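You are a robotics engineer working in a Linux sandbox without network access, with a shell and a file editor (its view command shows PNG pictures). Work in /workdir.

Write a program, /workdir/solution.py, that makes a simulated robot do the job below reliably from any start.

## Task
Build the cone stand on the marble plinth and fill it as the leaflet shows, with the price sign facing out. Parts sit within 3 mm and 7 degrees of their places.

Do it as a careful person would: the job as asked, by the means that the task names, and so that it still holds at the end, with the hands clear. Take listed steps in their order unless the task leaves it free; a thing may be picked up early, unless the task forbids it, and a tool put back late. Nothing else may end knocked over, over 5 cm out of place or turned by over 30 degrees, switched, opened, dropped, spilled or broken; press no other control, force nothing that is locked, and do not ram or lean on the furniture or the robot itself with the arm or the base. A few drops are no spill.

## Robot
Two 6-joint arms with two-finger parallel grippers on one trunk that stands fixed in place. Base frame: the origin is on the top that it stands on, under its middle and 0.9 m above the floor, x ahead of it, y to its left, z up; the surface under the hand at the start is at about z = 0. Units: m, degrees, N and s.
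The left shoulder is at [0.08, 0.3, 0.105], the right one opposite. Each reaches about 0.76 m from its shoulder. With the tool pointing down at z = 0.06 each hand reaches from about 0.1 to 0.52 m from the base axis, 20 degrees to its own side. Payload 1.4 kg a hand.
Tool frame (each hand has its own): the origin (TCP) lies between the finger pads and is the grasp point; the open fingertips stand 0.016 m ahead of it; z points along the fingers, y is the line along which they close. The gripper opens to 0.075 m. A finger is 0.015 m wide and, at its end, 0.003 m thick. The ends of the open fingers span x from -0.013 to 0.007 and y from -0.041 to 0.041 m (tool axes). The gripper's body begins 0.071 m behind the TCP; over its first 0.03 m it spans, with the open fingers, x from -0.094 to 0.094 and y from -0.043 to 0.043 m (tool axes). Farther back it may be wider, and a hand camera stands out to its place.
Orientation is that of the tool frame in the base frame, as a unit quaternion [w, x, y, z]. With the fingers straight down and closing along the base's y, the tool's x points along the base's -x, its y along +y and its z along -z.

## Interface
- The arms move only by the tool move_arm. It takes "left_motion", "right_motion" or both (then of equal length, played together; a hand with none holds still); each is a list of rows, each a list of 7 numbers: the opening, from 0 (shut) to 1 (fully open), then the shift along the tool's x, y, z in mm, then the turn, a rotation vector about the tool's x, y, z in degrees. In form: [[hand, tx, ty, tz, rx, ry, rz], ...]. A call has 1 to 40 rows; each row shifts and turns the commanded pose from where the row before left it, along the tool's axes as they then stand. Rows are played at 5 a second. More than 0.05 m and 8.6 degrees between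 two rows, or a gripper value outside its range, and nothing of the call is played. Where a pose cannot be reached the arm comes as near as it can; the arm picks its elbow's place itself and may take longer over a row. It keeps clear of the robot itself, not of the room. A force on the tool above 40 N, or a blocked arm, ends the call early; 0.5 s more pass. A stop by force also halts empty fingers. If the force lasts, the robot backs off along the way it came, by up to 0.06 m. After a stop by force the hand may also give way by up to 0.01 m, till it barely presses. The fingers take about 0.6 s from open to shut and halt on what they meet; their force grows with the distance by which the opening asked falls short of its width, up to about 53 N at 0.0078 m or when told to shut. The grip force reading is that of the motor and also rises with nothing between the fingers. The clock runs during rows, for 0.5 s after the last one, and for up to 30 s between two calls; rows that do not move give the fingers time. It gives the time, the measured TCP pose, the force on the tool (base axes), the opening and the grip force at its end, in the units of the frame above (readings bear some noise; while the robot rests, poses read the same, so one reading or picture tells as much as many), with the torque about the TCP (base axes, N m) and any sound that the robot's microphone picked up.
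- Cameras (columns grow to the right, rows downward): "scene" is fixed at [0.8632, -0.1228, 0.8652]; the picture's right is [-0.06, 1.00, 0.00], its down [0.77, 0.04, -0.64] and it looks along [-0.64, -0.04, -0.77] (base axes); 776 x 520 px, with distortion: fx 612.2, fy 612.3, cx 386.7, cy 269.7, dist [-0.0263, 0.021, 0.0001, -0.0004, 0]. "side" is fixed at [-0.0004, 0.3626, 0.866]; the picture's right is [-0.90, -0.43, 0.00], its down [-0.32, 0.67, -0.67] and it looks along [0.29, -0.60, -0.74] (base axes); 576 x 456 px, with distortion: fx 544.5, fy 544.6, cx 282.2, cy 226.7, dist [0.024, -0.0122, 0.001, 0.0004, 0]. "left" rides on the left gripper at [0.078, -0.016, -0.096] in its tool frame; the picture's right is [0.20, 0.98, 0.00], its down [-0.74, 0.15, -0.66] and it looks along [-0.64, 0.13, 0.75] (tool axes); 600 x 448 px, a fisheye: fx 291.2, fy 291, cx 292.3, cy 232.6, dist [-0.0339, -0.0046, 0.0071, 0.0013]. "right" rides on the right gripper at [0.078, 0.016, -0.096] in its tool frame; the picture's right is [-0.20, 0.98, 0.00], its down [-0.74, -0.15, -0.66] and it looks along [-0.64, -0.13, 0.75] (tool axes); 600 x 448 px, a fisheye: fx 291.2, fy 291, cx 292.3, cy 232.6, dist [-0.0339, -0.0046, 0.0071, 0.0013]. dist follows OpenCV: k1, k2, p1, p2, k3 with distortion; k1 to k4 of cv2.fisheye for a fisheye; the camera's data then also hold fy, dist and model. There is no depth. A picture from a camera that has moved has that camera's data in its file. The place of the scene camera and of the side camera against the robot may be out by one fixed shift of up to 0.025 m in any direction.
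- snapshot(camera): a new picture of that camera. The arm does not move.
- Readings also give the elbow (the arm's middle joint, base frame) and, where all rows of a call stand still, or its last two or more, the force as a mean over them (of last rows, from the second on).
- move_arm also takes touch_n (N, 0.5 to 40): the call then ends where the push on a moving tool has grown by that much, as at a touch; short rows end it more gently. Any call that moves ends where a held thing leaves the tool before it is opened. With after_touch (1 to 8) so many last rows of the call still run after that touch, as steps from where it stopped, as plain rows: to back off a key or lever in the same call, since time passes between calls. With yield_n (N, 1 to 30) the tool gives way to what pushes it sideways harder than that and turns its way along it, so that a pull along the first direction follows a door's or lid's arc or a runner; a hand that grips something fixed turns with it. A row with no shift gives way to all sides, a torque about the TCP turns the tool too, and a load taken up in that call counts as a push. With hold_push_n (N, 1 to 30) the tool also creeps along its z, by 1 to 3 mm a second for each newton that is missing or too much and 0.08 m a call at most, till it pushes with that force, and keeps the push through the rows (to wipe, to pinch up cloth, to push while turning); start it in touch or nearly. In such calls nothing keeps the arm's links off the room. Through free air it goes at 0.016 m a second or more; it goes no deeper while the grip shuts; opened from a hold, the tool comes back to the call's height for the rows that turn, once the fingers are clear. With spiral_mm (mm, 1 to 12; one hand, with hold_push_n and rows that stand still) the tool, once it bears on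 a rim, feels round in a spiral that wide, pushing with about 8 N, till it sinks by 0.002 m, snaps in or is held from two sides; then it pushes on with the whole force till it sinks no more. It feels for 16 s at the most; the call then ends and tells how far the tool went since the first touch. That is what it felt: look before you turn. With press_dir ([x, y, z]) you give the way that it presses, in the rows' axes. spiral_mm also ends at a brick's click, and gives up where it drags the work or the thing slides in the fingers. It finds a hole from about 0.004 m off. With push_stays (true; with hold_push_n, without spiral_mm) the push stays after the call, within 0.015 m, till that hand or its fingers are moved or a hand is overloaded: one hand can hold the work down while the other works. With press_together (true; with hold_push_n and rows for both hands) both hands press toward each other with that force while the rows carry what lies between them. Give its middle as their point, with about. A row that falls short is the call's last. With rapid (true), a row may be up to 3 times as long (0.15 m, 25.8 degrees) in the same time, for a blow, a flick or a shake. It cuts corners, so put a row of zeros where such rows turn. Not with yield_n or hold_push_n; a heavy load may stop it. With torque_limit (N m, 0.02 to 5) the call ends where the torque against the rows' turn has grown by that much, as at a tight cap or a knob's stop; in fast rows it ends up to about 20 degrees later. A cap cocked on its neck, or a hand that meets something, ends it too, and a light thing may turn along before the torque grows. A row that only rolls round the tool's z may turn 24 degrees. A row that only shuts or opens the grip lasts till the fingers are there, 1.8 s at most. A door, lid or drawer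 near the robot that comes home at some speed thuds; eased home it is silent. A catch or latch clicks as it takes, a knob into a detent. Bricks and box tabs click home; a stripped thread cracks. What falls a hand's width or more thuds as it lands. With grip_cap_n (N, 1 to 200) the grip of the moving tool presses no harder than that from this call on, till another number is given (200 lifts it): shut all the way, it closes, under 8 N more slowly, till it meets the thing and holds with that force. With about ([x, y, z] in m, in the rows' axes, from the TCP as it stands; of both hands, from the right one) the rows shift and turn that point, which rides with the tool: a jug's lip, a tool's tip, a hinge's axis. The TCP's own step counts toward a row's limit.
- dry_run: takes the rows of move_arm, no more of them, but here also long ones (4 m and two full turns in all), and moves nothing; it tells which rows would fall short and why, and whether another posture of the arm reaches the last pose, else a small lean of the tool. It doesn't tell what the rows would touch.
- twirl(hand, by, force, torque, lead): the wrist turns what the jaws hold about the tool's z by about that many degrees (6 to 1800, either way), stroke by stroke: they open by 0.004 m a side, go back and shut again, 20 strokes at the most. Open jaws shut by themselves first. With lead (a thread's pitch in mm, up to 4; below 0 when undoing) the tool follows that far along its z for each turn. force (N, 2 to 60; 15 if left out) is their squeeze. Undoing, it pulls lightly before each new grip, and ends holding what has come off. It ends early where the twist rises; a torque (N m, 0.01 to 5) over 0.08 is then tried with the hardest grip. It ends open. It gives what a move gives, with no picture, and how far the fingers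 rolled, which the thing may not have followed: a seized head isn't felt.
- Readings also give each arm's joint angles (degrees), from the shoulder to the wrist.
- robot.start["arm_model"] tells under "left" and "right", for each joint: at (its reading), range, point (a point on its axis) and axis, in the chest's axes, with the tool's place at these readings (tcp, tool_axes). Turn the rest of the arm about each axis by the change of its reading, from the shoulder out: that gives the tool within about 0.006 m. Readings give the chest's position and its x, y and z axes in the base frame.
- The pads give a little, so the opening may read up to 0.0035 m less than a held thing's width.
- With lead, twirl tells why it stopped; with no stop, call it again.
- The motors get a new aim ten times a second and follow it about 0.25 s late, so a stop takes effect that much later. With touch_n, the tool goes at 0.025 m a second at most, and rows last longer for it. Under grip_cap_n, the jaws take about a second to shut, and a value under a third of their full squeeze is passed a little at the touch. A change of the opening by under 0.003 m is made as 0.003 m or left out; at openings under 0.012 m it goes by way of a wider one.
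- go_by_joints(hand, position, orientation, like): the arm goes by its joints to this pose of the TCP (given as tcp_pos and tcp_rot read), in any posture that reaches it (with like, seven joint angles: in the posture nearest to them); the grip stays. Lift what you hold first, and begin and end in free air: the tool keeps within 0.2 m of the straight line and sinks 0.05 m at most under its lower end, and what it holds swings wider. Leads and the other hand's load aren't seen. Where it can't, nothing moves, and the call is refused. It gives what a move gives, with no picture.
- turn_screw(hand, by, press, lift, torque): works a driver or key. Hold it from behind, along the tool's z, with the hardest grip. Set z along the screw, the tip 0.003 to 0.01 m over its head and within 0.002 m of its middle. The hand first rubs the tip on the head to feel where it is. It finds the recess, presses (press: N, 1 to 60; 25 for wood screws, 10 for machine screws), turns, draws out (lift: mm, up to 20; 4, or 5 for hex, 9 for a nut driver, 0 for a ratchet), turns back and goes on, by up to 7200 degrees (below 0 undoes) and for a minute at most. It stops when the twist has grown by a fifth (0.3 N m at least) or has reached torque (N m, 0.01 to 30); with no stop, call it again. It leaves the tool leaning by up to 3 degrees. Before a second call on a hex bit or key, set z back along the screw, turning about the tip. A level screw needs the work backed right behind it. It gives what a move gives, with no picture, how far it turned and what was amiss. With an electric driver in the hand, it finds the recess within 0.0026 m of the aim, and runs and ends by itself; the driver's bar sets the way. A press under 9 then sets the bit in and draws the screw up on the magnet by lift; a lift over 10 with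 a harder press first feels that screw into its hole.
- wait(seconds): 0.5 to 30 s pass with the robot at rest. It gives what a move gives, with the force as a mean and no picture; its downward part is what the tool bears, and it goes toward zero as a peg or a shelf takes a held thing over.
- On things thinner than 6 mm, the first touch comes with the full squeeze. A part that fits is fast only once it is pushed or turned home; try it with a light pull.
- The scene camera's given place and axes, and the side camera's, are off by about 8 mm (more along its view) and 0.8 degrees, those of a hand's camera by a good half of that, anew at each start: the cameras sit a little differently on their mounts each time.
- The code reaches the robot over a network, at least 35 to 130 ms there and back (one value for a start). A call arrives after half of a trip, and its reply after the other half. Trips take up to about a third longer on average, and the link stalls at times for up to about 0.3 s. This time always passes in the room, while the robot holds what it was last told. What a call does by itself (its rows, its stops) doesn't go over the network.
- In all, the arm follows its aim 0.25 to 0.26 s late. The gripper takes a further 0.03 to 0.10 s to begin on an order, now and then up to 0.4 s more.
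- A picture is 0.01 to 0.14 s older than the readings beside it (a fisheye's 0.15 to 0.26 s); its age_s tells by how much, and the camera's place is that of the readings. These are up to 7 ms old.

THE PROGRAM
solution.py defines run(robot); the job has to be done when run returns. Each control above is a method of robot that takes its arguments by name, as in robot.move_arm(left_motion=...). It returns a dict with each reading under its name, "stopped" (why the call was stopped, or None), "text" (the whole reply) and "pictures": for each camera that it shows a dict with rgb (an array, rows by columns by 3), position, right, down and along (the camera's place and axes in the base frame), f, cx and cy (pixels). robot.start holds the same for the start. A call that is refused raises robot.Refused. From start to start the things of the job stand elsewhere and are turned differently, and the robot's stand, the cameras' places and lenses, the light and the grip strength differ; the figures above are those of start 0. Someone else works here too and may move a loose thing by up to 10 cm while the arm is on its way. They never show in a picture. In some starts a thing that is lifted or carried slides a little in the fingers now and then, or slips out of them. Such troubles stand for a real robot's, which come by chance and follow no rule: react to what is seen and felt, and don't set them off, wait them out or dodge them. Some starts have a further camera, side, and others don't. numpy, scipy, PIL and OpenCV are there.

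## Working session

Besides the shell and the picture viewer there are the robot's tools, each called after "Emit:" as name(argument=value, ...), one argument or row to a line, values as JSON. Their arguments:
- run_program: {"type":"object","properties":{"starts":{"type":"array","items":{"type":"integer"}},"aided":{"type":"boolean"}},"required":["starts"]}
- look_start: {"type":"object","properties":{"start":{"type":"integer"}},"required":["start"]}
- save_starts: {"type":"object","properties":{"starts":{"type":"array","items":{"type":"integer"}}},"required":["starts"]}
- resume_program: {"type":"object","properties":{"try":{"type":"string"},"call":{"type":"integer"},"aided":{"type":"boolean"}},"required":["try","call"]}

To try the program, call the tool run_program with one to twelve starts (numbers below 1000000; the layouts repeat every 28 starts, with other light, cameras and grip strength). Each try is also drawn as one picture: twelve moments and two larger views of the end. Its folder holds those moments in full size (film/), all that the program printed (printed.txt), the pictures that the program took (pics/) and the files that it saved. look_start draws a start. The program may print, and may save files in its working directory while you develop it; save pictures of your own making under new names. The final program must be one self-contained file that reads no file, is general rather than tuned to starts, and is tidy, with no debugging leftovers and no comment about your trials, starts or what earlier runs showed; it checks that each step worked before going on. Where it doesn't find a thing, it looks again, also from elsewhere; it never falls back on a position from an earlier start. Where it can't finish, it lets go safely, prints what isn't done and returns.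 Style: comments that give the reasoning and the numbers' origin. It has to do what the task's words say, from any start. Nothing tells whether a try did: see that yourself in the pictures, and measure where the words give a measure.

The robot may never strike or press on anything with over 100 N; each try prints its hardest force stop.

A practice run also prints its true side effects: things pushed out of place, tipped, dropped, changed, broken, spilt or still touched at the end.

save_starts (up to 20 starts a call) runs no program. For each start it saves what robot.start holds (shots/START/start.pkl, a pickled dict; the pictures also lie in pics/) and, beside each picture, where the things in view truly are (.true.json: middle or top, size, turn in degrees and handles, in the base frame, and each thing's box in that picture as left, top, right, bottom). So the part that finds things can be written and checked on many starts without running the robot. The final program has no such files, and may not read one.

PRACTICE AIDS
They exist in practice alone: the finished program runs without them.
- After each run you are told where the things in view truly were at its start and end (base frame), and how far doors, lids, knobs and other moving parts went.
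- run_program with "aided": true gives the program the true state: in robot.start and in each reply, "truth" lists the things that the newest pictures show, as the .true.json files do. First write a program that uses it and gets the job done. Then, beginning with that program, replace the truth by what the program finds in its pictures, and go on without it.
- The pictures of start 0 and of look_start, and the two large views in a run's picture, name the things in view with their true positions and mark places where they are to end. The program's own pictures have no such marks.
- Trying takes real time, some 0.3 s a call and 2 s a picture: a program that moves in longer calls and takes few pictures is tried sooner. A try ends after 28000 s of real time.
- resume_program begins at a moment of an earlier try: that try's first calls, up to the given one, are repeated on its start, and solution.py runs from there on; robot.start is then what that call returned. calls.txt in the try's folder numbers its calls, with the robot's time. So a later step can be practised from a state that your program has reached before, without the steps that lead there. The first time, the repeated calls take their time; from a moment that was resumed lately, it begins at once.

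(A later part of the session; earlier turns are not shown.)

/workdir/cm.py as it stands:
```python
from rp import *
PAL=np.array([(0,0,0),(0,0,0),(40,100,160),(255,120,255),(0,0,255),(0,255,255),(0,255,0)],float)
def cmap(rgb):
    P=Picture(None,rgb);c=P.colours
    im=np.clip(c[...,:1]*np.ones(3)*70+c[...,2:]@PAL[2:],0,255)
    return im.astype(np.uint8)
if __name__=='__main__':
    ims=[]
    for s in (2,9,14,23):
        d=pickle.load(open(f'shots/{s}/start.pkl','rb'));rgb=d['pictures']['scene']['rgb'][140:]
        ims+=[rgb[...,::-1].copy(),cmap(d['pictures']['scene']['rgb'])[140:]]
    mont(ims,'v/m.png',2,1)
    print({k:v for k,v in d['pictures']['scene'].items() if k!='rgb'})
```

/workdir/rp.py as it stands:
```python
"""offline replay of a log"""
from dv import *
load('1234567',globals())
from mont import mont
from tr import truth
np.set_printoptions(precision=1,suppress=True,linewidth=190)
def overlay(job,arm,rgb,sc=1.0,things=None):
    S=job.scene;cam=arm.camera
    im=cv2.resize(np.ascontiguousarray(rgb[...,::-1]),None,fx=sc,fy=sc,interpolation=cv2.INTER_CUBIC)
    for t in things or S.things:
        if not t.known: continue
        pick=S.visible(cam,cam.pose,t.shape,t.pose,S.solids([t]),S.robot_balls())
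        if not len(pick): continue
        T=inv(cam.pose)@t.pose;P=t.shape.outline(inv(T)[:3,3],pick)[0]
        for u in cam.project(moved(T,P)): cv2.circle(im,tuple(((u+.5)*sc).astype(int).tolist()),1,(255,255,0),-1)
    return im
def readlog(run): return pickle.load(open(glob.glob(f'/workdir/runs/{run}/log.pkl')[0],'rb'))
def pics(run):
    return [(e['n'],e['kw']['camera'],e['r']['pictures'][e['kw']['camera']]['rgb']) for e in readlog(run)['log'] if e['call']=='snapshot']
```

Emit:
run_program(
  starts=[1001,1010,1016,1025],
  aided=true,
)

```text
start 1001: the program ran to its end; ended at 1349 s after 347 calls; force stops 0; side effects: none; picture: runs/016_start1001/film.png
truly, at the start (base frame, m): marble plinth middle [0.338, 0.16, 0.011], turned -104.0 degrees; pink upright middle [0.226, -0.212, 0.054], turned -1.0 degrees; pink upright middle [0.316, -0.213, 0.054], turned -1.0 degrees; white holed shelf middle [0.309, -0.093, 0.028], turned -1.0 degrees; price sign middle [0.406, -0.215, 0.036], turned -91.0 degrees; red snack cone middle [0.549, 0.376, 0.026], turned -127.0 degrees; yellow snack cone middle [0.304, 0.389, 0.027], turned -71.0 degrees; green snack cone middle [0.546, 0.518, 0.027], turned -140.0 degrees; wooden parts board middle [0.308, -0.143, 0.012], turned -91.0 degrees; wooden cone board middle [0.403, 0.455, 0.03], turned -90.0 degrees; leaflet middle [0.549, 0.077, 0.133], turned -91.0 degrees; purple mug middle [0.657, -0.291, 0.046], turned -33.0 degrees; water bottle cap middle [0.382, 0.612, 0.007], turned -90.0 degrees; water bottle middle [0.678, 0.504, 0.106], turned -98.0 degrees; dark trimmings board middle [0.468, 0.455, -0.178], turned -90.0 degrees; zested lime middle [0.73, -0.06, 0.027], turned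 -159.0 degrees
truly, at the end (base frame, m): marble plinth middle [0.338, 0.16, 0.011], turned -104.0 degrees; pink upright middle [0.226, -0.212, 0.054], turned -1.0 degrees; pink upright middle [0.316, -0.213, 0.054], turned -1.0 degrees; white holed shelf middle [0.308, -0.094, 0.028], turned -1.0 degrees; price sign middle [0.3, 0.169, 0.034], turned -105.0 degrees; red snack cone middle [0.549, 0.376, 0.026], turned -127.0 degrees; yellow snack cone middle [0.3, 0.387, 0.027], turned -72.0 degrees; green snack cone middle [0.547, 0.518, 0.027], turned -140.0 degrees; water bottle cap middle [0.382, 0.612, 0.007], turned -90.0 degrees; wooden cone board middle [0.403, 0.455, 0.03], turned -90.0 degrees
  34.5] release 0
#313 1260s look l pl+37/37(1) prsi+74/78(1)>56/79(171671) | slid [ 0.1 -0.  -0.7 -0.1  0.6 -0.1] sd [0.3 0.7 0.3 1.6 0.3 0.7] at [-2.   0.2 27.8  0.1 -0.2 -0.2]
#315 1262s look l pl+40/40(0) prsi+76/79(0)>56/79(188204) | slid [-0.  -0.1 -0.8 -0.1  0.9 -0.1] sd [0.3 0.6 0.2 1.3 0.2 0.6] at [-0.1 -0.1 30.4  0.8  0.4  0. ]
#315 1262s WATCH
#318 1279s look r pl+118/118(0) prsi+72/82(1)>54/81(67253) | slid [-0.2  0.  -0.6  0.2  1.1  0.8] sd [0.6 0.5 0.3 0.6 0.4 0.5] at [ 0.4 -0.3 30.9  1.2 -0.2  0.6]
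#323 1285s look l pl?0/0(-1) prsi+73/77(1)>56/80(155959) | slid [-0.2  0.  -0.6  0.3  1.1  0.4] sd [0.4 0.5 0.3 0.6 0.3 0.4] at [-0.3 -0.6 16.4 -0.1  0.3 -0.3]
#324 1285s look r pl+110/111(1) prsi+71/82(3)>60/81(87864) | slid [-0.1  0.  -0.4  0.2  0.5  0.4] sd [0.3 0.3 0.2 0.5 0.3 0.3] at [-0.2 -0.9 16.5 -0.7  0.3 -0.3]
#328 1289s look l pl?0/0(-1) prsi+76/79(1)>56/78(190526) | slid [-0.1  0.  -0.5  0.2  0.5  0.3] sd [0.3 0.4 0.3 0.5 0.2 0.3] at [-0.3 -0.2 16.7  0.1  0.2  0.1]
#329 1289s look r pl+109/111(1) prsi+76/82(1)>58/83(99839) yeco?43/74(0)>50/73(42) | slid [ 0.   0.  -0.4  0.2  0.3  0.3] sd [0.3 0.3 0.2 0.4 0.2 0.3] at [-0.3 -0.3 16.7 -0.2  0.1  0.1]
#336 1303s   inserted to 0.1
#337 1303s look l pl?0/0(-1) prsi+58/58(1)>58/77(197932) | slid [-0.2  0.1 -0.6  0.2  0.8  0.3] sd [0.6 0.9 0.4 1.4 0.2 0.3] at [ 0.4  1.5 -0.4  0.8 -0.2  0.1]
#338 1303s look r pl+95/98(2) prsi+62/66(5)>61/82(100774) yeco?45/80(1)>50/82(27) | slid [ 0.5  0.  -0.4  0.2 -1.2  0.3] sd [0.5 0.4 0.3 0.6 0.2 0.3] at [ 0.2  1.  -0.1 -1.2 -0.2 -0. ]
#343 1325s look l prsi+67/78(1)>72/97(89464) yeco?36/69(7)>46/70(56)
#345 1333s look l pl+109/110(1) prsi+118/120(1)>100/126(93207)
#345 1333s sits price sign True [ 0.6  0.  -0.5 -0.1  0.3  0.3]
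The stand is built and filled.
right [-2.56, 1.71, 1.22, -0.25, -0.89, 0.27] [0.18, 0.51, -0.15, -2.52, 0.33, 0.23] [0.0, 0.03, 0.01, 0.33, 0.58, 0.0] [-0.0, 0.0, 0.0, -0.0, -0.0, -0.0] [4.17, -3.8, -1.52, -0.07, -0.03, -0.33]
left [6.96, 3.1, -2.28, 0.03, -1.46, 0.58] [0.4, 0.53, 0.4, 0.81, -1.43, -1.25] [0.0, 0.06, -0.01, 0.46, 0.79, 0.0] [0.0, 0.0, 0.0, -0.0, 0.0, 0.0] [3.33, -2.32, 0.55, 0.19, 0.27, -0.17]
   pl [341.8 164.9   0.2] pabo [ 314.1 -139.2   -0.2] cobo [403.8 461.4  -0.1] le [553.   84.5  -0. ] sh [314.6 -88.7  28.6] fiup [ 323.8 -209.1   54.9] seup [ 233.6 -208.1   54.7] prsi [302.8 173.7  34. ] reco [551.7 381.9  26.1] yeco [301.2 395.4  28.7] grco [547.6 524.9  27.1] boca [380.7 618.7  -0. ]
real 2158 s, cpu 202 s

start 1010: the program ran to its end; ended at 1017 s after 290 calls; force stops 0; side effects: none; picture: runs/016_start1010/film.png
truly, at the start (base frame, m): marble plinth middle [0.27, 0.027, 0.011], turned -178.0 degrees; pink upright middle [0.207, -0.3, 0.054], turned -2.0 degrees; pink upright middle [0.297, -0.303, 0.054], turned -2.0 degrees; white holed shelf middle [0.292, -0.183, 0.028], turned -2.0 degrees; price sign middle [0.387, -0.307, 0.036], turned -92.0 degrees; red snack cone middle [0.567, 0.35, 0.067], turned -168.0 degrees; yellow snack cone middle [0.355, 0.488, 0.027], turned -146.0 degrees; green snack cone middle [0.374, 0.267, 0.027], turned -150.0 degrees; wooden cone board middle [0.401, 0.36, 0.03], turned -85.0 degrees; wooden parts board middle [0.289, -0.233, 0.012], turned -92.0 degrees; purple mug middle [0.587, -0.429, 0.046], turned 13.0 degrees; water bottle cap middle [0.374, 0.517, 0.007], turned -85.0 degrees; water bottle middle [0.671, 0.433, 0.106], turned -93.0 degrees; leaflet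 middle [0.534, -0.017, 0.133], turned -92.0 degrees; small black dish middle [0.755, -0.175, 0.015], turned -90.0 degrees; gas lighter middle [0.819, -0.369, 0.01], turned -3.0 degrees
truly, at the end (base frame, m): marble plinth middle [0.27, 0.027, 0.011], turned -178.0 degrees; pink upright middle [0.207, -0.3, 0.054], turned -2.0 degrees; pink upright middle [0.297, -0.303, 0.054], turned -2.0 degrees; white holed shelf middle [0.292, -0.183, 0.028], turned -2.0 degrees; price sign middle [0.269, 0.067, 0.034], turned -178.0 degrees; red snack cone middle [0.567, 0.35, 0.067], turned -168.0 degrees; yellow snack cone middle [0.357, 0.489, 0.027], turned -148.0 degrees; green snack cone middle [0.374, 0.267, 0.027], turned -152.0 degrees; water bottle cap middle [0.379, 0.519, 0.007], turned -84.0 degrees; wooden cone board middle [0.401, 0.36, 0.03], turned -85.0 degrees
i+35/41(1)>27/39(22573)
#251 918s look l prsi+34/40(2)>19/36(6430)
#256 925s look l prsi+30/39(3)>21/39(36905) DET[boca [333.5 632.3  -0. ] 26/35]
#259 930s look l prsi+22/24(1)>26/26(13875) local [ 4.9  0.1 20.3] | slid [0. 0. 0. 0. 0. 0.] sd [0.8 0.9 0.9 0.5 1.  0.8]
#259 930s   held gap 5.0 grip 52
#259 930s plan price sign 0.0 left direct 0s
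#259 930s PLACE price sign goal [257.4  68.7  34.5] release 0
#262 944s look l pl+95/97(1) prsi+22/23(6)>22/26(14115) | slid [-1.9  0.2 -1.   0.1  2.6 -0. ] sd [0.7 0.4 1.1 0.4 1.  0.7] at [-1.  -1.1 27.7 -0.   1.9  0.2]
#264 946s look l pl+93/95(4) prsi+23/24(1)>22/26(17349) | slid [-1.9  0.2 -1.4  0.1  2.6 -0.1] sd [0.7 0.4 1.1 0.3 0.8 0.6] at [ 0.3  0.8 29.8  0.1  0.8 -0.4]
#264 946s WATCH
#267 961s look r pl+140/142(2) prsi+75/77(4)>64/71(58568) | slid [-2.   0.6 -2.3  1.1  2.3 -0. ] sd [0.3 0.5 0.6 0.5 0.4 0.6] at [ 0.1  1.  29.2 -0.9  0.6 -0.1]
#272 967s look l pl+95/97(1) prsi+22/24(2)>21/27(26166) | slid [-1.9  0.4 -2.3  0.7  2.4 -0.1] sd [0.4 0.4 0.5 0.4 0.5 0.5] at [ 0.3 -0.3 15.9  0.5  0.  -0.2]
#273 967s look r pl+130/133(2) prsi+67/77(2)>67/71(71390) | slid [-1.7  0.3 -2.5  0.8  2.3  0.1] sd [0.3 0.3 0.4 0.4 0.4 0.4] at [ 0.1 -0.4 15.7  0.5 -0.1 -0. ]
#278 976s   inserted to 1.1
#279 976s look l pl+86/93(0) prsi+21/23(1)>24/27(14313) | slid [-1.2  0.3 -2.4  0.8  1.4  0.1] sd [0.6 0.3 0.8 0.3 1.1 0.4] at [ 0.3  0.3  1.1  0.  -0.9  0. ]
#280 976s look r pl+129/132(0) prsi+53/56(1)>66/68(50034) | slid [-1.5  0.3 -2.3  0.8  2.   0.2] sd [0.3 0.3 0.5 0.3 0.5 0.3] at [ 0.4  0.3  1.   0.  -0.4  0.1]
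#285 994s look l pl+111/113(1) prsi+39/39(1)>22/37(9256)
#288 1004s look l pl+94/94(1) prsi+100/117(1)>90/121(78648)
#288 1004s sits price sign True [-0.3  0.3 -1.1  0.6 -0.5 -0.5]
The stand is built and filled.
right [1.51, 5.0, -0.18, 0.07, -0.58, 0.02] [0.01, -0.06, 0.58, 3.34, -1.91, -0.23] [0.0, 0.06, 0.03, 0.45, 0.6, 0.0] [-0.0, 0.0, 0.0, 0.0, 0.0, 0.0] [2.5, 7.32, 2.68, -0.09, 0.5, 0.36]
left [-9.88, -3.88, -1.19, -0.29, -0.78, -0.73] [-0.51, 0.09, -0.21, -0.11, 2.95, -6.68] [0.0, 0.06, 0.02, 0.34, 0.88, 0.0] [-0.0, 0.0, 0.0, 0.0, -0.0, 0.0] [-0.87, 0.06, 9.93, -0.02, -0.28, -0.4]
   pl [258.3  29.1   0.3] pabo [ 274.4 -231.8   -0.2] cobo [393.3 360.6  -0.1] le [522.1 -17.7  -0. ] sh [ 277.2 -181.6   28.6] fiup [ 280.7 -302.    54.7] seup [ 190.7 -297.7   54.9] prsi [257.6  68.8  33.5] reco [558.6 349.3  65.2] yeco [350.2 488.1  27.6] grco [364.5 266.8  27.1] boca [333.3 632.8  -0. ]
real 1608 s, cpu 149 s

start 1016: the program ran to its end; ended at 894 s after 298 calls; force stops 0; side effects: none; picture: runs/016_start1016/film.png
truly, at the start (base frame, m): marble plinth middle [0.253, 0.062, 0.011], turned -163.0 degrees; pink upright middle [0.233, -0.315, 0.054], turned 0.0 degrees; pink upright middle [0.323, -0.315, 0.054], turned 0.0 degrees; white holed shelf middle [0.313, -0.195, 0.028], turned 0.0 degrees; price sign middle [0.413, -0.315, 0.036], turned -90.0 degrees; red snack cone middle [0.361, 0.276, 0.027], turned -45.0 degrees; yellow snack cone middle [0.568, 0.371, 0.067], turned -151.0 degrees; green snack cone middle [0.571, 0.306, 0.023], turned -104.0 degrees; wooden cone board middle [0.403, 0.355, 0.03], turned -90.0 degrees; wooden parts board middle [0.313, -0.245, 0.012], turned -90.0 degrees; water bottle cap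 middle [0.382, 0.512, 0.007], turned -90.0 degrees; water bottle middle [0.678, 0.404, 0.106], turned -98.0 degrees; leaflet middle [0.549, -0.02, 0.133], turned -90.0 degrees; purple mug middle [0.705, -0.39, 0.046], turned 13.0 degrees; small black dish middle [0.755, -0.175, 0.015], turned -90.0 degrees
truly, at the end (base frame, m): marble plinth middle [0.253, 0.062, 0.011], turned -163.0 degrees; pink upright middle [0.233, -0.315, 0.054], turned 0.0 degrees; pink upright middle [0.323, -0.315, 0.054], turned 0.0 degrees; white holed shelf middle [0.313, -0.195, 0.028], turned 0.0 degrees; price sign middle [0.24, 0.1, 0.034], turned -162.0 degrees; red snack cone middle [0.361, 0.276, 0.027], turned -45.0 degrees; yellow snack cone middle [0.568, 0.371, 0.067], turned -151.0 degrees; green snack cone middle [0.571, 0.306, 0.023], turned -104.0 degrees; water bottle cap middle [0.382, 0.512, 0.007], turned -90.0 degrees; wooden cone board middle [0.403, 0.355, 0.03], turned -90.0 degrees
truly, parts that move: gas lighter trigger slides from 0 (shut) to 6 (open) mm: -0 at the start, -0 to -0 on the way, -0 at the end

#267 802s look l pl+84/84(2) prsi+30/41(2)>28/39(49041)
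#270 806s look l pl+91/91(0) prsi+22/24(1)>23/24(15568) local [ 3.   0.  16.7] | slid [ 0.  0.  0.  0. -0. -0.] sd [0.9 0.6 0.9 0.5 0.8 0.8]
#270 806s   held gap 4.9 grip 58
#270 806s plan price sign 0.0 left direct 0s
#270 806s PLACE price sign goal [241.4  98.1  34.4] release 0
#273 821s look l pl+101/102(1) prsi+22/25(1)>22/23(11259) reco?13/30(0)>14/30(3) | slid [ 0.2  0.   0.2  0.2 -0.6  0.1] sd [0.8 0.4 1.  0.4 1.  0.7] at [-1.3 -0.4 30.4  0.1 -1.  -0. ]
#274 821s look l pl+101/103(0) prsi+21/25(0)>24/24(13218) reco?16/30(0)>15/30(4) | slid [ 0.2  0.   0.2  0.3 -0.5  0.1] sd [0.7 0.4 1.  0.3 0.8 0.6] at [-1.3 -0.4 30.5  0.  -0.9  0. ]
#274 821s WATCH
#277 837s look r pl+126/127(1) prsi+56/77(5)>50/70(61259) reco?38/67(0)>35/62(1) | slid [ 0.3  0.4  0.4  0.7 -1.3 -1.7] sd [0.5 0.6 0.4 0.7 0.5 0.7] at [-0.8 -0.5 30.4 -0.9 -1.7 -1.6]
#281 841s look l pl+94/97(1) prsi+22/25(2)>23/26(22584) | slid [ 0.1  0.5  0.5  0.3 -1.3 -1.3] sd [0.4 0.4 0.4 0.4 0.5 0.6] at [ 0.1  0.5 17.1  0.4  0.1  0.6]
#282 841s look r pl+118/123(1) prsi+63/77(4)>61/70(86249) | slid [ 0.   0.3  0.4  0.5 -1.5 -0.7] sd [0.4 0.4 0.3 0.4 0.4 0.4] at [ 0.1  0.2 17.   0.4 -0.1  1.2]
#287 849s   inserted to 0.4
#288 849s look l pl+90/97(0) prsi+21/24(1)>23/26(11988) | slid [-0.1  0.3  0.4  0.4 -0.7 -0.6] sd [0.6 0.3 0.7 0.3 1.1 0.4] at [-0.2 -0.1 -0.1  0.2  0.7  0. ]
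#289 849s look r pl+112/112(2) prsi+47/57(1)>60/71(50770) | slid [-0.1  0.2  0.2  0.5 -1.1 -0.5] sd [0.4 0.3 0.4 0.3 0.5 0.4] at [-0.  -0.2 -0.3  0.2  0.4  0.2]
#294 868s look l pl+112/113(1) prsi+37/37(0)>14/36(5279)
#296 877s look l pl+141/141(3) prsi+97/106(7)>84/114(97416)
#296 877s sits price sign True [ 0.8 -0.2 -0.3  0.3 -0.2  0.3]
The stand is built and filled.
right [0.52, -0.49, -1.32, -0.18, -1.15, -0.32] [-0.22, 0.69, -0.19, 0.71, 0.19, 0.9] [0.0, 0.03, 0.03, 0.33, 0.93, 0.0] [-0.0, 0.0, 0.0, -0.0, -0.0, 0.0] [1.32, -0.3, 3.46, -0.6, 0.33, 0.15]
left [1.82, 1.51, -3.3, 0.22, -1.29, 0.28] [0.19, 0.32, -0.57, 0.48, -2.62, -1.38] [0.0, 0.08, 0.05, 0.3, 0.9, 0.0] [0.0, 0.0, 0.0, -0.0, -0.0, 0.0] [-4.27, -1.25, 1.03, -0.05, -0.21, -0.05]
   pl [252.9  59.8   0.2] pabo [ 310.8 -248.2   -0.1] cobo [406.  352.5  -0.1] le [549.1 -23.1  -0. ] sh [ 311.2 -197.1   28.5] fiup [ 320.6 -317.9   54.8] seup [ 230.  -317.3   54.6] prsi [240.3  97.9  34.1] reco [363.9 274.2  26.8] yeco [570.9 367.3  65.3] grco [571.8 302.5  23.4] boca [385.7 510.4  -0. ]
real 1501 s, cpu 147 s

start 1025: the program ran to its end; ended at 912 s after 224 calls; force stops 0; side effects: none; picture: runs/016_start1025/film.png
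truly, at the start (base frame, m): marble plinth middle [0.317, -0.141, 0.011], turned -78.0 degrees; pink upright middle [0.195, -0.505, 0.054], turned -3.0 degrees; pink upright middle [0.285, -0.51, 0.054], turned -3.0 degrees; white holed shelf middle [0.281, -0.39, 0.028], turned -3.0 degrees; price sign middle [0.375, -0.515, 0.036], turned -93.0 degrees; red snack cone middle [0.338, 0.051, 0.027], turned -124.0 degrees; yellow snack cone middle [0.428, 0.255, 0.027], turned 107.0 degrees; green snack cone middle [0.559, 0.222, 0.067], turned 150.0 degrees; water bottle cap middle [0.382, 0.312, 0.007], turned -90.0 degrees; leaflet middle [0.526, -0.227, 0.133], turned -93.0 degrees; wooden cone board middle [0.403, 0.155, 0.03], turned -90.0 degrees; wooden parts board middle [0.278, -0.44, 0.012], turned -93.0 degrees; water bottle middle [0.678, 0.204, 0.106], turned -98.0 degrees; small black dish middle [0.755, -0.375, 0.015], turned -90.0 degrees; empty flavouring bottle middle [0.776, -0.352, 0.029], turned -90.0 degrees; purple mug middle [0.65, -0.618, 0.046], turned 32.0 degrees
truly, at the end (base frame, m): marble plinth middle [0.317, -0.141, 0.011], turned -78.0 degrees; pink upright middle [0.195, -0.505, 0.054], turned -3.0 degrees; pink upright middle [0.285, -0.51, 0.054], turned -3.0 degrees; white holed shelf middle [0.281, -0.39, 0.028], turned -3.0 degrees; price sign middle [0.317, -0.165, 0.025], turned 64.0 degrees; red snack cone middle [0.337, 0.044, 0.027], turned -134.0 degrees; yellow snack cone middle [0.428, 0.257, 0.027], turned 107.0 degrees; green snack cone middle [0.559, 0.222, 0.067], turned 150.0 degrees; wooden parts board middle [0.278, -0.44, 0.012], turned -93.0 degrees
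.6]']
#198 798s look l pl+57/63(1) prsi+18/36(1)>11/42(46048) reco?3/53(2)>51/51(314) yeco?25/43(0)>31/37(113)
#198 798s plan price sign 30.1 right direct 0s
#198 798s PICK price sign right at [497.4 159.   10.3] grasp [-3.2  0.  33.1] y [-0. -1. -0.] z [ 0.3  0.  -1. ] w 5.0 tool z [ 0.3  0.8 -0.5] lift 70
   #199 TEXT ['head pan, tilt: [-18.6, 61.6]']
   #200 TEXT ['head pan, tilt: [-18.6, 61.6]']
   #201 TEXT ['head pan, tilt: [-18.6, 61.6]']
   #202 TEXT ['head pan, tilt: [-18.6, 61.6]']
   #203 TEXT ['head pan, tilt: [-18.6, 61.6]']
   #204 TEXT ['head pan, tilt: [-18.6, 61.6]']
#205 836s look r prsi+25/47(4)>15/41(1789)
   #206 TEXT ['head pan, tilt: [-18.6, 61.6]']
   #207 TEXT ['head pan, tilt: [-18.6, 61.6]']
#208 839s look r prsi+35/60(2)>21/47(7755)
   #209 TEXT ['head pan, tilt: [-18.6, 61.6]']
   #210 TEXT ['head pan, tilt: [-18.6, 61.6]']
#211 842s look r prsi+38/60(1)>24/58(14031)
   #212 TEXT ['head pan, tilt: [-18.6, 61.6]']
   #213 TEXT ['head pan, tilt: [-18.6, 61.6]']
   #214 TEXT ['head pan, tilt: [-18.6, 61.6]']
#214 !! the fingers did not close on the price sign
   #215 TEXT ['head pan, tilt: [-18.6, 61.6]']
   #216 TEXT ['head pan, tilt: [-18.6, 61.6]']
   #217 TEXT ['head pan, tilt: [-18.6, 61.6]']
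   #218 TEXT ['head pan, tilt: [-18.6, 61.6]']
   #219 TEXT ['head pan, tilt: [-18.6, 61.6]']
#220 883s look l prsi-2/37(0)>23/27(1242)>13/14(2254)
   #221 TEXT ['head pan, tilt: [-18.6, 61.6]']
#222 895s look l prsi+33/61(1)>28/59(2817)
#222 895s plan price sign 40.0 right direct 0s
#222 !! no good grasp brings the price sign on
   #223 TEXT ['head pan, tilt: [-18.6, 61.6]']
   #224 TEXT ['head pan, tilt: [-18.6, 61.6]']
Not in place: first upright, second upright, shelf, red cone, yellow cone, green cone, price sign
right [1.82, -0.71, -1.94, -0.11, -0.95, -1.03] [-0.71, -0.01, 0.73, 0.13, 1.52, 1.77] [0.0, 0.05, -0.07, 0.53, 0.56, 0.0] [-0.0, -0.0, 0.0, 0.0, -0.0, -0.0] [-0.53, -2.14, 1.26, -0.13, 0.42, 0.43]
left [-0.29, 1.44, 0.65, -0.03, -0.6, -0.95] [-0.66, -0.13, -0.07, -3.43, 0.76, 2.37] [0.0, 0.04, 0.06, 0.38, 0.57, 0.0] [-0.0, 0.0, -0.0, -0.0, -0.0, 0.0] [2.19, 1.14, 10.73, -0.32, -0.02, -0.16]
   pl [ 319.6 -147.1    0.2] pabo [ 274.5 -445.6   -0.1] cobo [413.2 147.5  -0.1] le [ 527.1 -237.     0. ] sh [ 278.5 -394.9   28.4] fiup [ 279.5 -515.4   54.7] seup [ 189.8 -509.    54.5] prsi [498.7 156.2  11. ] reco [347.1  44.9  27.1] yeco [441.7 246.9  27. ] grco [570.2 209.4  64.9] boca [395.4 303.7  -0. ]
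real 1330 s, cpu 102 s
```

```bash
cd /workdir; for s in 1001 1010 1016; do echo == $s; grep -n "DROP\|DET\[prsi\|!!\|PICK\|PLACE\|sits" runs/016_start$s/printed.txt | cut -c1-170; done; echo; grep -v TEXT runs/016_start1025/printed.txt | sed -n '/DROP/,$p' | cut -c1-200 | head -70
```

```text
== 1001
32:#76 357s PICK price sign right at [ 412.  -213.2   36.5] grasp [ 1.5  0.  17.6] y [-0. -1. -0.] z [-0.5  0.  -0.9] w 5.0 tool z [ 0.   0.5 -0.9] lift 28
38:#90 387s DROP price sign [ 409.2 -183.3   80.8] front z 0.5
39:#93 !! the price sign slipped out of the fingers
41:#98 413s look r pl+111/132(1) DET[prsi [ 399.5 -157.8   25.8] 42/50]
45:#102 436s PICK price sign left at [ 399.2 -159.6   22.3] grasp [ 0.  12.7 29.7] y [-1. -0. -0.] z [ 0.  -0.7 -0.7] w 57.0 tool z [ 0.5 -0.2 -0.9] lift 28
51:#119 !! the price sign slipped out of the fingers
53:#125 515s look r pl+112/112(0) DET[prsi [ 404.4 -155.5   12.5] 73/75]
57:#129 541s PICK price sign left at [ 405.1 -160.9   18.6] grasp [ 0.  10.6 18.6] y [-1. -0. -0.] z [ 0.  -0.7 -0.7] w 57.0 tool z [ 0.4 -0.4 -0.8] lift 28
64:#148 609s DROP price sign [324.5 371.2  91.9] front z -0.7
65:#151 !! the price sign slipped out of the fingers
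74:#172 701s look l pl+101/101(0) yeco?34/71(1)>43/73(9) DET[prsi [460.4 392.7  24.8] 53/69]
86:#205 872s look l pl+136/141(1) prsi-9/36(1)>10/22(217)>0/5(-1) DET[prsi [323.  368.   26.2] 43/60]
87:#211 907s look r pl+29/29(0) prsi-19/110(7)>34/109(150)>38/68(2696) DET[prsi [316.2 379.4  38.6] 67/75]
94:#226 996s PICK price sign left at [324.4 373.4  29.5] grasp [ 0.   4.7 25.4] y [-1. -0. -0.] z [ 0.  -0.3 -1. ] w 57.0 tool z [ 0.4 -0.3 -0.8] lift 28
100:#243 1044s DROP price sign [353.2 -20.4  93.4] front z 0.6
101:#244 !! the left arm cannot reach where it should go
103:#244 1045s PLACE price sign stopover [403.5 490.9  72.2] release 0
106:#249 !! the price sign or its seat is not where it should be
107:#249 1064s PLACE price sign stopover [236.8 163.2  25.8] release 1.5
112:#261 1089s look l pl+109/109(1) prsi-3/86(0)>3/87(0)>19/139(813) DET[prsi [304.3 -14.2  17.4] 73/88]
116:#268 1137s PICK price sign left at [306.9 -20.1  13.5] grasp [  0.  -14.5   4.1] y [1. 0. 0.] z [0.  1.  0.3] w 57.0 tool z [-0.2 -0.2 -1. ] lift 28
123:#282 1187s PLACE price sign stopover [222.1 151.    3. ] release 1.5
131:#297 1219s PICK price sign left at [222.  151.1   3.2] grasp [  0.  -13.   15.5] y [-1. -0. -0.] z [ 0.   0.9 -0.5] w 57.0 tool z [ 0.  -0.5 -0.9] lift 28
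138:#310 1247s PLACE price sign goal [302.7 174.3  34.5] release 0
152:#345 1333s sits price sign True [ 0.6  0.  -0.5 -0.1  0.3  0.3]
== 1010
43:#110 502s PICK price sign right at [ 372.5 -310.6   36.4] grasp [ 0.8  0.  17.9] y [-0. -1. -0.] z [-0.3  0.  -1. ] w 5.0 tool z [ 0.   0.3 -1. ] lift 28
49:#125 535s DROP price sign [265.4 -20.   69.7] front z 0.7
50:#128 !! the price sign slipped out of the fingers
54:#138 590s look r pl+126/130(1) DET[prsi [274.8 -45.8  12.4] 80/84]
58:#143 616s PICK price sign right at [272.5 -45.1  18.4] grasp [  0.  -14.5  20.9] y [-1. -0. -0.] z [ 0.   1.  -0.3] w 57.0 tool z [-0.2  0.5 -0.8] lift 28
66:#154 645s PLACE price sign stopover [311.8 382.8  72.2] release 0
76:#179 715s PICK price sign left at [311.5 384.8  71. ] grasp [ 0.  -0.8 19.9] y [-1. -0. -0.] z [ 0.   0.3 -1. ] w 57.0 tool z [ 0.1  0.2 -1. ] lift 28
82:#191 741s DROP price sign [357.7 159.   81.1] front z 0.5
83:#194 !! the price sign slipped out of the fingers
85:#200 771s look l pl+140/141(9) DET[prsi [712.8 392.5  68.2] 75/118]
88:#210 819s look l pl+148/148(1) DET[prsi [371.1 176.8   8.5] 130/136]
92:#214 841s PICK price sign left at [369.1 179.4  10.6] grasp [  0.  -10.8  23.3] y [1. 0. 0.] z [ 0.   0.9 -0.5] w 57.0 tool z [-0.2 -0.3 -1. ] lift 28
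99:#225 862s PLACE price sign stopover [476.4 396.3  72.1] release 0
108:#246 907s PICK price sign left at [477.  396.5  72.3] grasp [ 0.8  0.  17.9] y [-0. -1. -0.] z [-0.3  0.  -1. ] w 5.0 tool z [ 0.2  0.1 -1. ] lift 28
115:#259 930s PLACE price sign goal [257.4  68.7  34.5] release 0
127:#288 1004s sits price sign True [-0.3  0.3 -1.1  0.6 -0.5 -0.5]
== 1016
27:#65 302s PICK price sign right at [ 410.8 -320.3   36.2] grasp [ 0.8  0.  17.9] y [-0. -1. -0.] z [-0.3  0.  -1. ] w 5.0 tool z [-0.   0.3 -1. ] lift 28
33:#78 339s DROP price sign [432.2 -70.3  67.7] front z 0.9
34:#81 !! the price sign slipped out of the fingers
36:#86 368s look r pl+58/58(0) DET[prsi [422.8 -81.   -1.8] 119/125]
40:#90 391s PICK price sign right at [419.9 -83.7   2.8] grasp [  0.  -15.6  17. ] y [1. 0. 0.] z [ 0.   0.9 -0.5] w 57.0 tool z [ 0.2  0.4 -0.9] lift 28
48:#103 418s PLACE price sign stopover [330.  -38.9   3. ] release 1.5
56:#118 448s PICK price sign right at [329.8 -39.1   3.2] grasp [  0.  -14.5  20.9] y [-1. -0. -0.] z [ 0.   1.  -0.3] w 57.0 tool z [-0.1  0.2 -1. ] lift 28
62:#130 478s DROP price sign [ 452.2 -264.7   95.3] front z 0.5
63:#133 !! the price sign slipped out of the fingers
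65:#138 505s look r pl+90/90(0) DET[prsi [ 546.  -298.5    0.2] 91/94]
69:#142 526s PICK price sign right at [ 544.8 -299.8    3.4] grasp [ 0.  14.5 11.9] y [-1. -0. -0.] z [ 0.  -1.  -0.3] w 57.0 tool z [ 0.2 -0.1 -1. ] lift 28
76:#155 552s PLACE price sign stopover [349.  -34.1   3. ] release 1.5
84:#173 597s PICK price sign right at [349.2 -34.9   3. ] grasp [ 0.  10.8 14.3] y [1. 0. 0.] z [ 0.  -0.9 -0.5] w 57.0 tool z [-0.2  0.4 -0.9] lift 28
87:#183 !! the right hand is held up: something is in its way
90:#185 626s PICK price sign right at [349.2 -35.    2.9] grasp [ 0.  14.5 20.9] y [1. 0. 0.] z [ 0.  -1.  -0.3] w 57.0 tool z [-0.1  0.2 -1. ] lift 28
97:#197 649s PLACE price sign stopover [321.  383.3  72.2] release 0
118:#258 789s PICK price sign left at [321.8 383.6  71.9] grasp [ 0.8  0.  17.9] y [-0. -1. -0.] z [-0.3  0.  -1. ] w 5.0 tool z [ 0.2 -0.1 -1. ] lift 28
125:#270 806s PLACE price sign goal [241.4  98.1  34.4] release 0
137:#296 877s sits price sign True [ 0.8 -0.2 -0.3  0.3 -0.2  0.3]

#75 338s DROP price sign [ 275.9 -205.3   95.9] front z 0.6
#78 !! the price sign slipped out of the fingers
#81 360s look s pl+129/129(0) fiup-5/45(1)>11/46(30) DET[prsi [ 159.9 -160.    38.4] 92/93]
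#84 374s look r pl+157/158(1) prsi+91/94(152)>92/95(48)>70/93(71773)
#86 384s look r pl+96/98(2) prsi+87/94(5)>71/92(122338)
#86 384s plan price sign 10.5 right via 3s
#86 384s PICK price sign right at [ 173.3 -168.1    1.7] grasp [ 0.  14.5 20.9] y [1. 0. 0.] z [ 0.  -1.  -0.3] w 57.0 tool z [-0.2  0.1 -1. ] lift 28
#89 397s look r pl+93/94(1) prsi+88/90(4)>71/91(163725)
#92 401s look r pl+77/79(3) prsi+83/90(1)>72/91(183070)
#95 405s look r pl+72/73(1) prsi+86/91(2)>72/92(198091)
#98 409s look r pl+75/76(0) prsi+72/77(4)>53/77(95947) local [17.2  0.1 19.2] | slid [ 0. -0. -0.  0. -0.  0.] sd [0.4 0.6 0.4 0.9 0.4 0.7]
#98 409s   held gap 56.8 grip 60
#99 417s DROP price sign [ 280.9 -148.9   82.4] front z -0.5
#102 !! the price sign slipped out of the fingers
#105 439s look s pl+115/119(0) fiup-3/46(0)>7/48(22)
#107 448s look r pl+151/158(1) DET[prsi [473.  136.   25.4] 84/108]
#111 471s look l prsi+22/32(9)>11/41(22845)
#113 481s look l prsi+18/36(7)>12/46(20467)
#113 481s plan price sign inf right direct 0s
#113 !! no good grasp brings the price sign on
#115 484s look l prsi+22/39(2)>14/47(9065)
#115 484s plan price sign inf right direct 0s
#115 !! no good grasp brings the price sign on
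#117 492s look l prsi+24/34(0)>14/44(9910)
#117 492s plan price sign inf right direct 0s
#117 !! no good grasp brings the price sign on
#119 499s look l prsi+28/38(2)>9/39(29481)
#119 499s plan price sign inf right direct 0s
#119 !! no good grasp brings the price sign on
#121 507s look l prsi?0/0(-1)
#123 513s look l prsi+18/25(5)>11/27(825)
#123 513s plan price sign inf right direct 0s
#123 !! no good grasp brings the price sign on
#125 519s look l pl+36/37(2) prsi?0/0(-1)
#127 524s look l pl+95/99(1) prsi+20/34(5)>12/47(2409)
#127 524s plan price sign 21.6 right direct 0s
#127 524s PICK price sign right at [494.9 160.8  15.3] grasp [ 0.  0. 30.] y [-0. -1. -0.] z [ 0.  0. -1.] w 5.0 tool z [ 0.   0.9 -0.4] lift 70
#134 559s look r prsi-5/50(0)>27/50(55)>19/41(290)
#136 564s look r prsi+26/47(2)>14/39(3013)
#138 !! the right arm cannot reach where it should go
#144 605s look l prsi+30/64(4)>21/58(2859)
#144 605s plan price sign 18.4 right direct 0s
#144 605s PICK price sign right at [496.8 160.1  10. ] grasp [-3.2  0.  33.1] y [-0. -1. -0.] z [ 0.3  0.  -1. ] w 5.0 tool z [ 0.3  0.8 -0.5] lift 70
#151 645s look r prsi+25/43(5)>24/40(9185)
#153 646s look r prsi+28/59(3)>18/46(1412)
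#160 655s look r prsi?20/57(4)>13/41(58)>0/11(-1)
#163 !! the fingers did not close on the price sign
#169 694s look l prsi-1/36(0)>23/27(736)>17/22(558)
#171 705s look l prsi+36/60(9)>29/59(12254)
#171 705s plan price sign 28.5 right via 0s
#171 705s PICK price sign right at [497.1 158.7  10.4] grasp [-8.8  0.  29.8] y [0. 1. 0.] z [ 0.7  0.  -0.7] w 6.0 tool z [ 0.7  0.6 -0.4] lift 70
#178 742s look r prsi?0/11(-1)
#180 744s look r prsi?0/10(-1)
#188 754s look r prsi?0/10(-1)
#191 !! the fingers did not close on the price sign
#196 789s look l prsi-2/36(1)>18/29(752)>0/0(-1)
#198 798s look l pl+57/63(1) prsi+18/36(1)>11/42(46048) reco?3/53(2)>51/51(314) yeco?25/43(0)>31/37(113)
#198 798s plan price sign 30.1 right direct 0s
#198 798s PICK price sign right at [497.4 159.   10.3] grasp [-3.2  0.  33.1] y [-0. -1. -0.] z [ 0.3  0.  -1. ] w 5.0 tool z [ 0.3  0.8 -0.5] lift 70
#205 836s look r prsi+25/47(4)>15/41(1789)
#208 839s look r prsi+35/60(2)>21/47(7755)
#211 842s look r prsi+38/60(1)>24/58(14031)
#214 !! the fingers did not close on the price sign
#220 883s look l prsi-2/37(0)>23/27(1242)>13/14(2254)
#222 895s look l prsi+33/61(1)>28/59(2817)
#222 895s plan price sign 40.0 right direct 0s
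#222 !! no good grasp brings the price sign on
Not in place: first upright, second upright, shelf, red cone, yellow cone, green cone, price sign
right [1.82, -0.71, -1.94, -0.11, -0.95, -1.03] [-0.71, -0.01, 0.73, 0.13, 1.52, 1.77] [0.0, 0.05, -0.07, 0.53, 0.56, 0.0] [-0.0, -0.0, 0.0, 0.0, -0.0, -0.0] [-0.53, -2.14, 1.26, -0.13, 0.42, 0.43]
left [-0.29, 1.44, 0.65, -0.03, -0.6, -0.95] [-0.66, -0.13, -0.07, -3.43, 0.76, 2.37] [0.0, 0.04, 0.06, 0.38, 0.57, 0.0] [-0.0, 0.0, -0.0, -0.0, -0.0, 0.0] [2.19, 1.14, 10.73, -0.32, -0.02, -0.16]
```

```bash
cd /workdir && export OMP_NUM_THREADS=1 OPENBLAS_NUM_THREADS=1 && python sh.py 016_start1025 105 107 113 127 151 198
```

```text
(no output)
```

View /workdir/v/m.png

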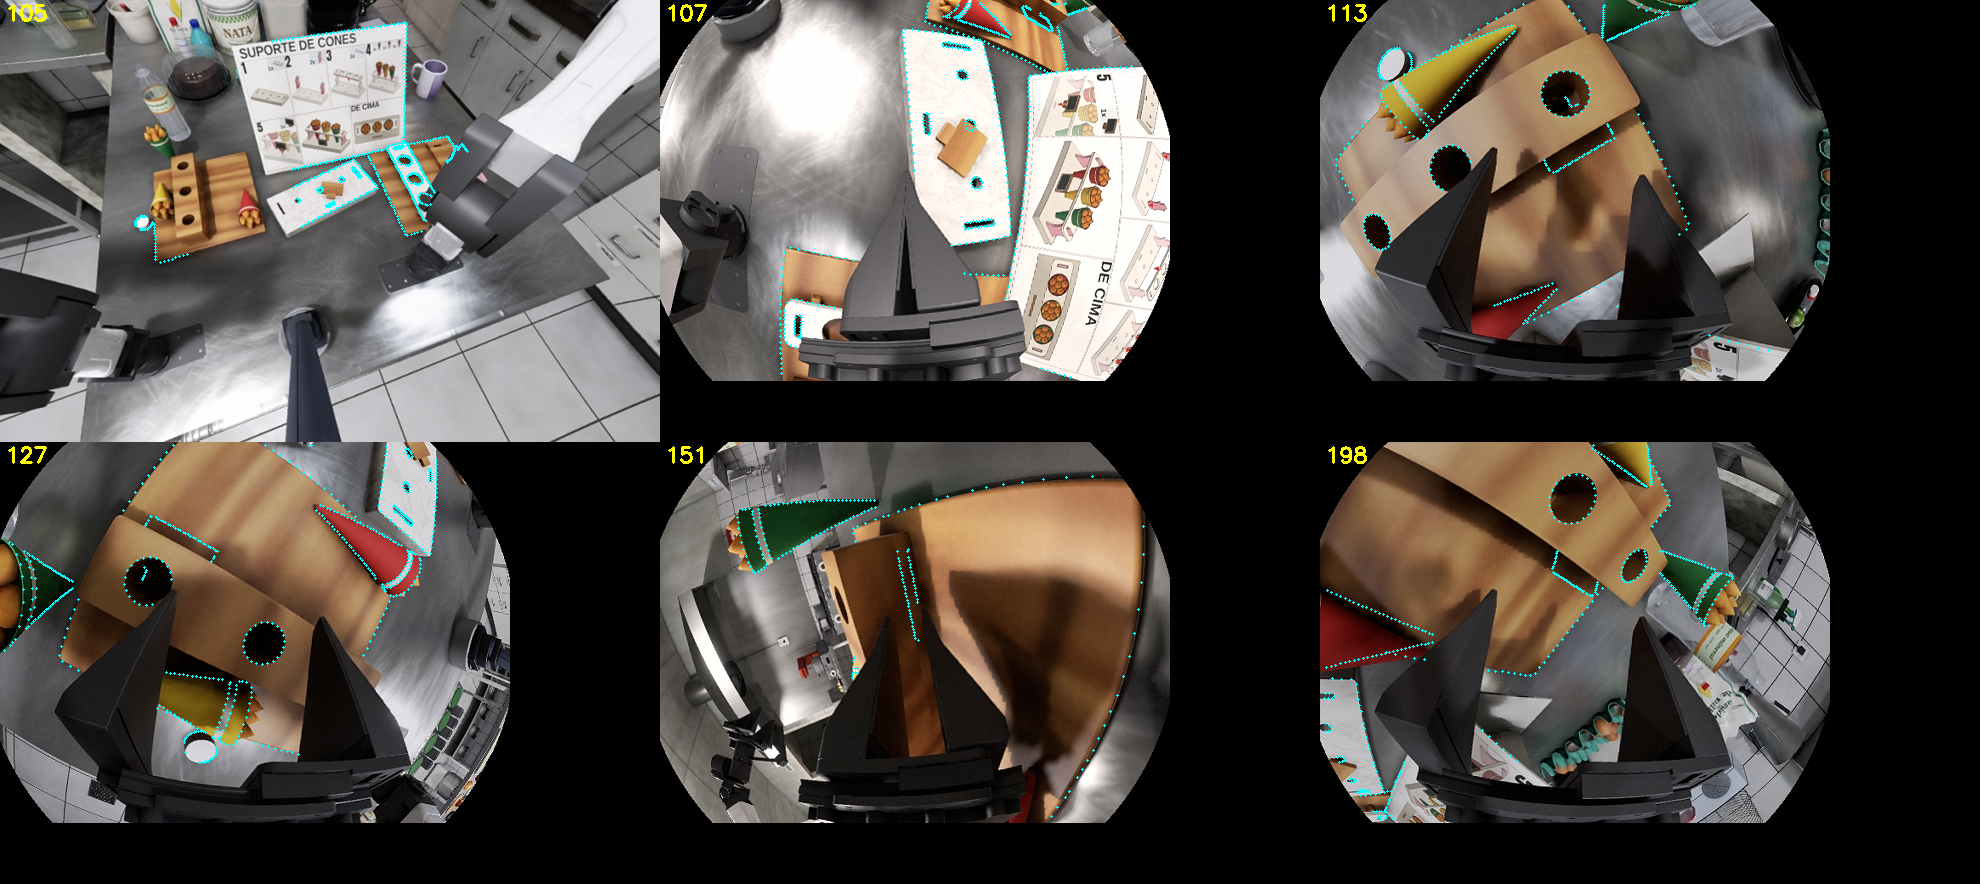

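```bash
cd /workdir && export OMP_NUM_THREADS=1 OPENBLAS_NUM_THREADS=1 && python t29.py 016_start1025 price 100 105 107 | cut -c1-250; for s in 1001 1010 1016; do grep -A3 "DET\[prsi" runs/016_start$s/printed.txt | grep -o "^#[0-9]*\|prsi[-+?][^ ]*\|DET\[prsi[^]]*\][^]]*\]" | tr '\n' ' ' | sed 's/DET/\nDET/g'; echo; done
```

```text
[ 280.9 -148.9]
105 det False False [] 0.3+1.0s
105 det False False [] 0.2+1.0s
105 det False False [] 0.3+0.8s
105 det False False [] 0.2+0.8s
105 det False False [] 0.3+0.7s
107 det [ 319.4 -167.2   24.9] [-0.0, 0.03, 1.0] ['84/86', '49/52', '40/42'] 0.1+2.6s
107 det [ 319.4 -167.2   24.9] [0.0, 0.03, 1.0] ['74/76', '40/40'] 0.1+2.4s
107 det [ 319.3 -167.4   24.8] [-0.0, 0.03, 1.0] ['59/61', '75/78'] 0.1+2.5s
107 det [ 321.  -166.7   22.6] [0.02, -0.02, 1.0] ['43/43'] 0.1+2.5s
107 det False False [] 0.1+2.2s
#98 
DET[prsi [ 399.5 -157.8   25.8] 42/50] #100 prsi+32/61(12)>59/68(98)>58/78(34185) #102 prsi+49/55(2)>50/60(78418) #102 #125 
DET[prsi [ 404.4 -155.5   12.5] 73/75] #127 prsi+73/75(83)>73/75(22)>62/74(44429) #129 prsi+71/81(3)>51/77(49453) #129 #172 
DET[prsi [460.4 392.7  24.8] 53/69] #174 prsi+20/84(49)>36/93(86)>31/51(1996)>17/25(8503) #176 prsi-6/36(3)>7/28(158)>0/10(-1) #178 prsi?13/34(5)>15/31(105)>7/20(15) #205 prsi-9/36(1)>10/22(217)>0/5(-1) 
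DET[prsi [323.  368.   26.2] 43/60] #211 prsi-19/110(7)>34/109(150)>38/68(2696) 
DET[prsi [316.2 379.4  38.6] 67/75] #216 prsi+48/77(6)>56/77(52947) #219 prsi?34/82(5)>46/77(102) #221 prsi?35/61(4)>26/73(83) #261 prsi-3/86(0)>3/87(0)>19/139(813) 
DET[prsi [304.3 -14.2  17.4] 73/88] #266 prsi+72/95(32)>91/102(89)>72/97(72861) #268 prsi+73/90(4)>71/90(134202) #268 
#138 
DET[prsi [274.8 -45.8  12.4] 80/84] #140 prsi+89/90(21)>96/125(102512) #143 prsi+87/118(10)>65/107(96232) #143 #200 
DET[prsi [712.8 392.5  68.2] 75/118] #203 prsi?63/143(16)>61/135(70)>58/133(42) #205 prsi?63/141(14)>68/143(62)>73/144(71) #210 
DET[prsi [371.1 176.8   8.5] 130/136] #212 prsi+110/112(4)>88/111(99239) #214 prsi+141/143(1)>110/130(185719) #214 
#86 
DET[prsi [422.8 -81.   -1.8] 119/125] #88 prsi+135/140(4)>104/116(96262) #90 prsi+75/79(1)>64/72(127449) #90 #138 
DET[prsi [ 546.  -298.5    0.2] 91/94] #140 prsi+92/94(5)>71/93(83679) #142 prsi+90/94(1)>70/92(106453) #142 
```

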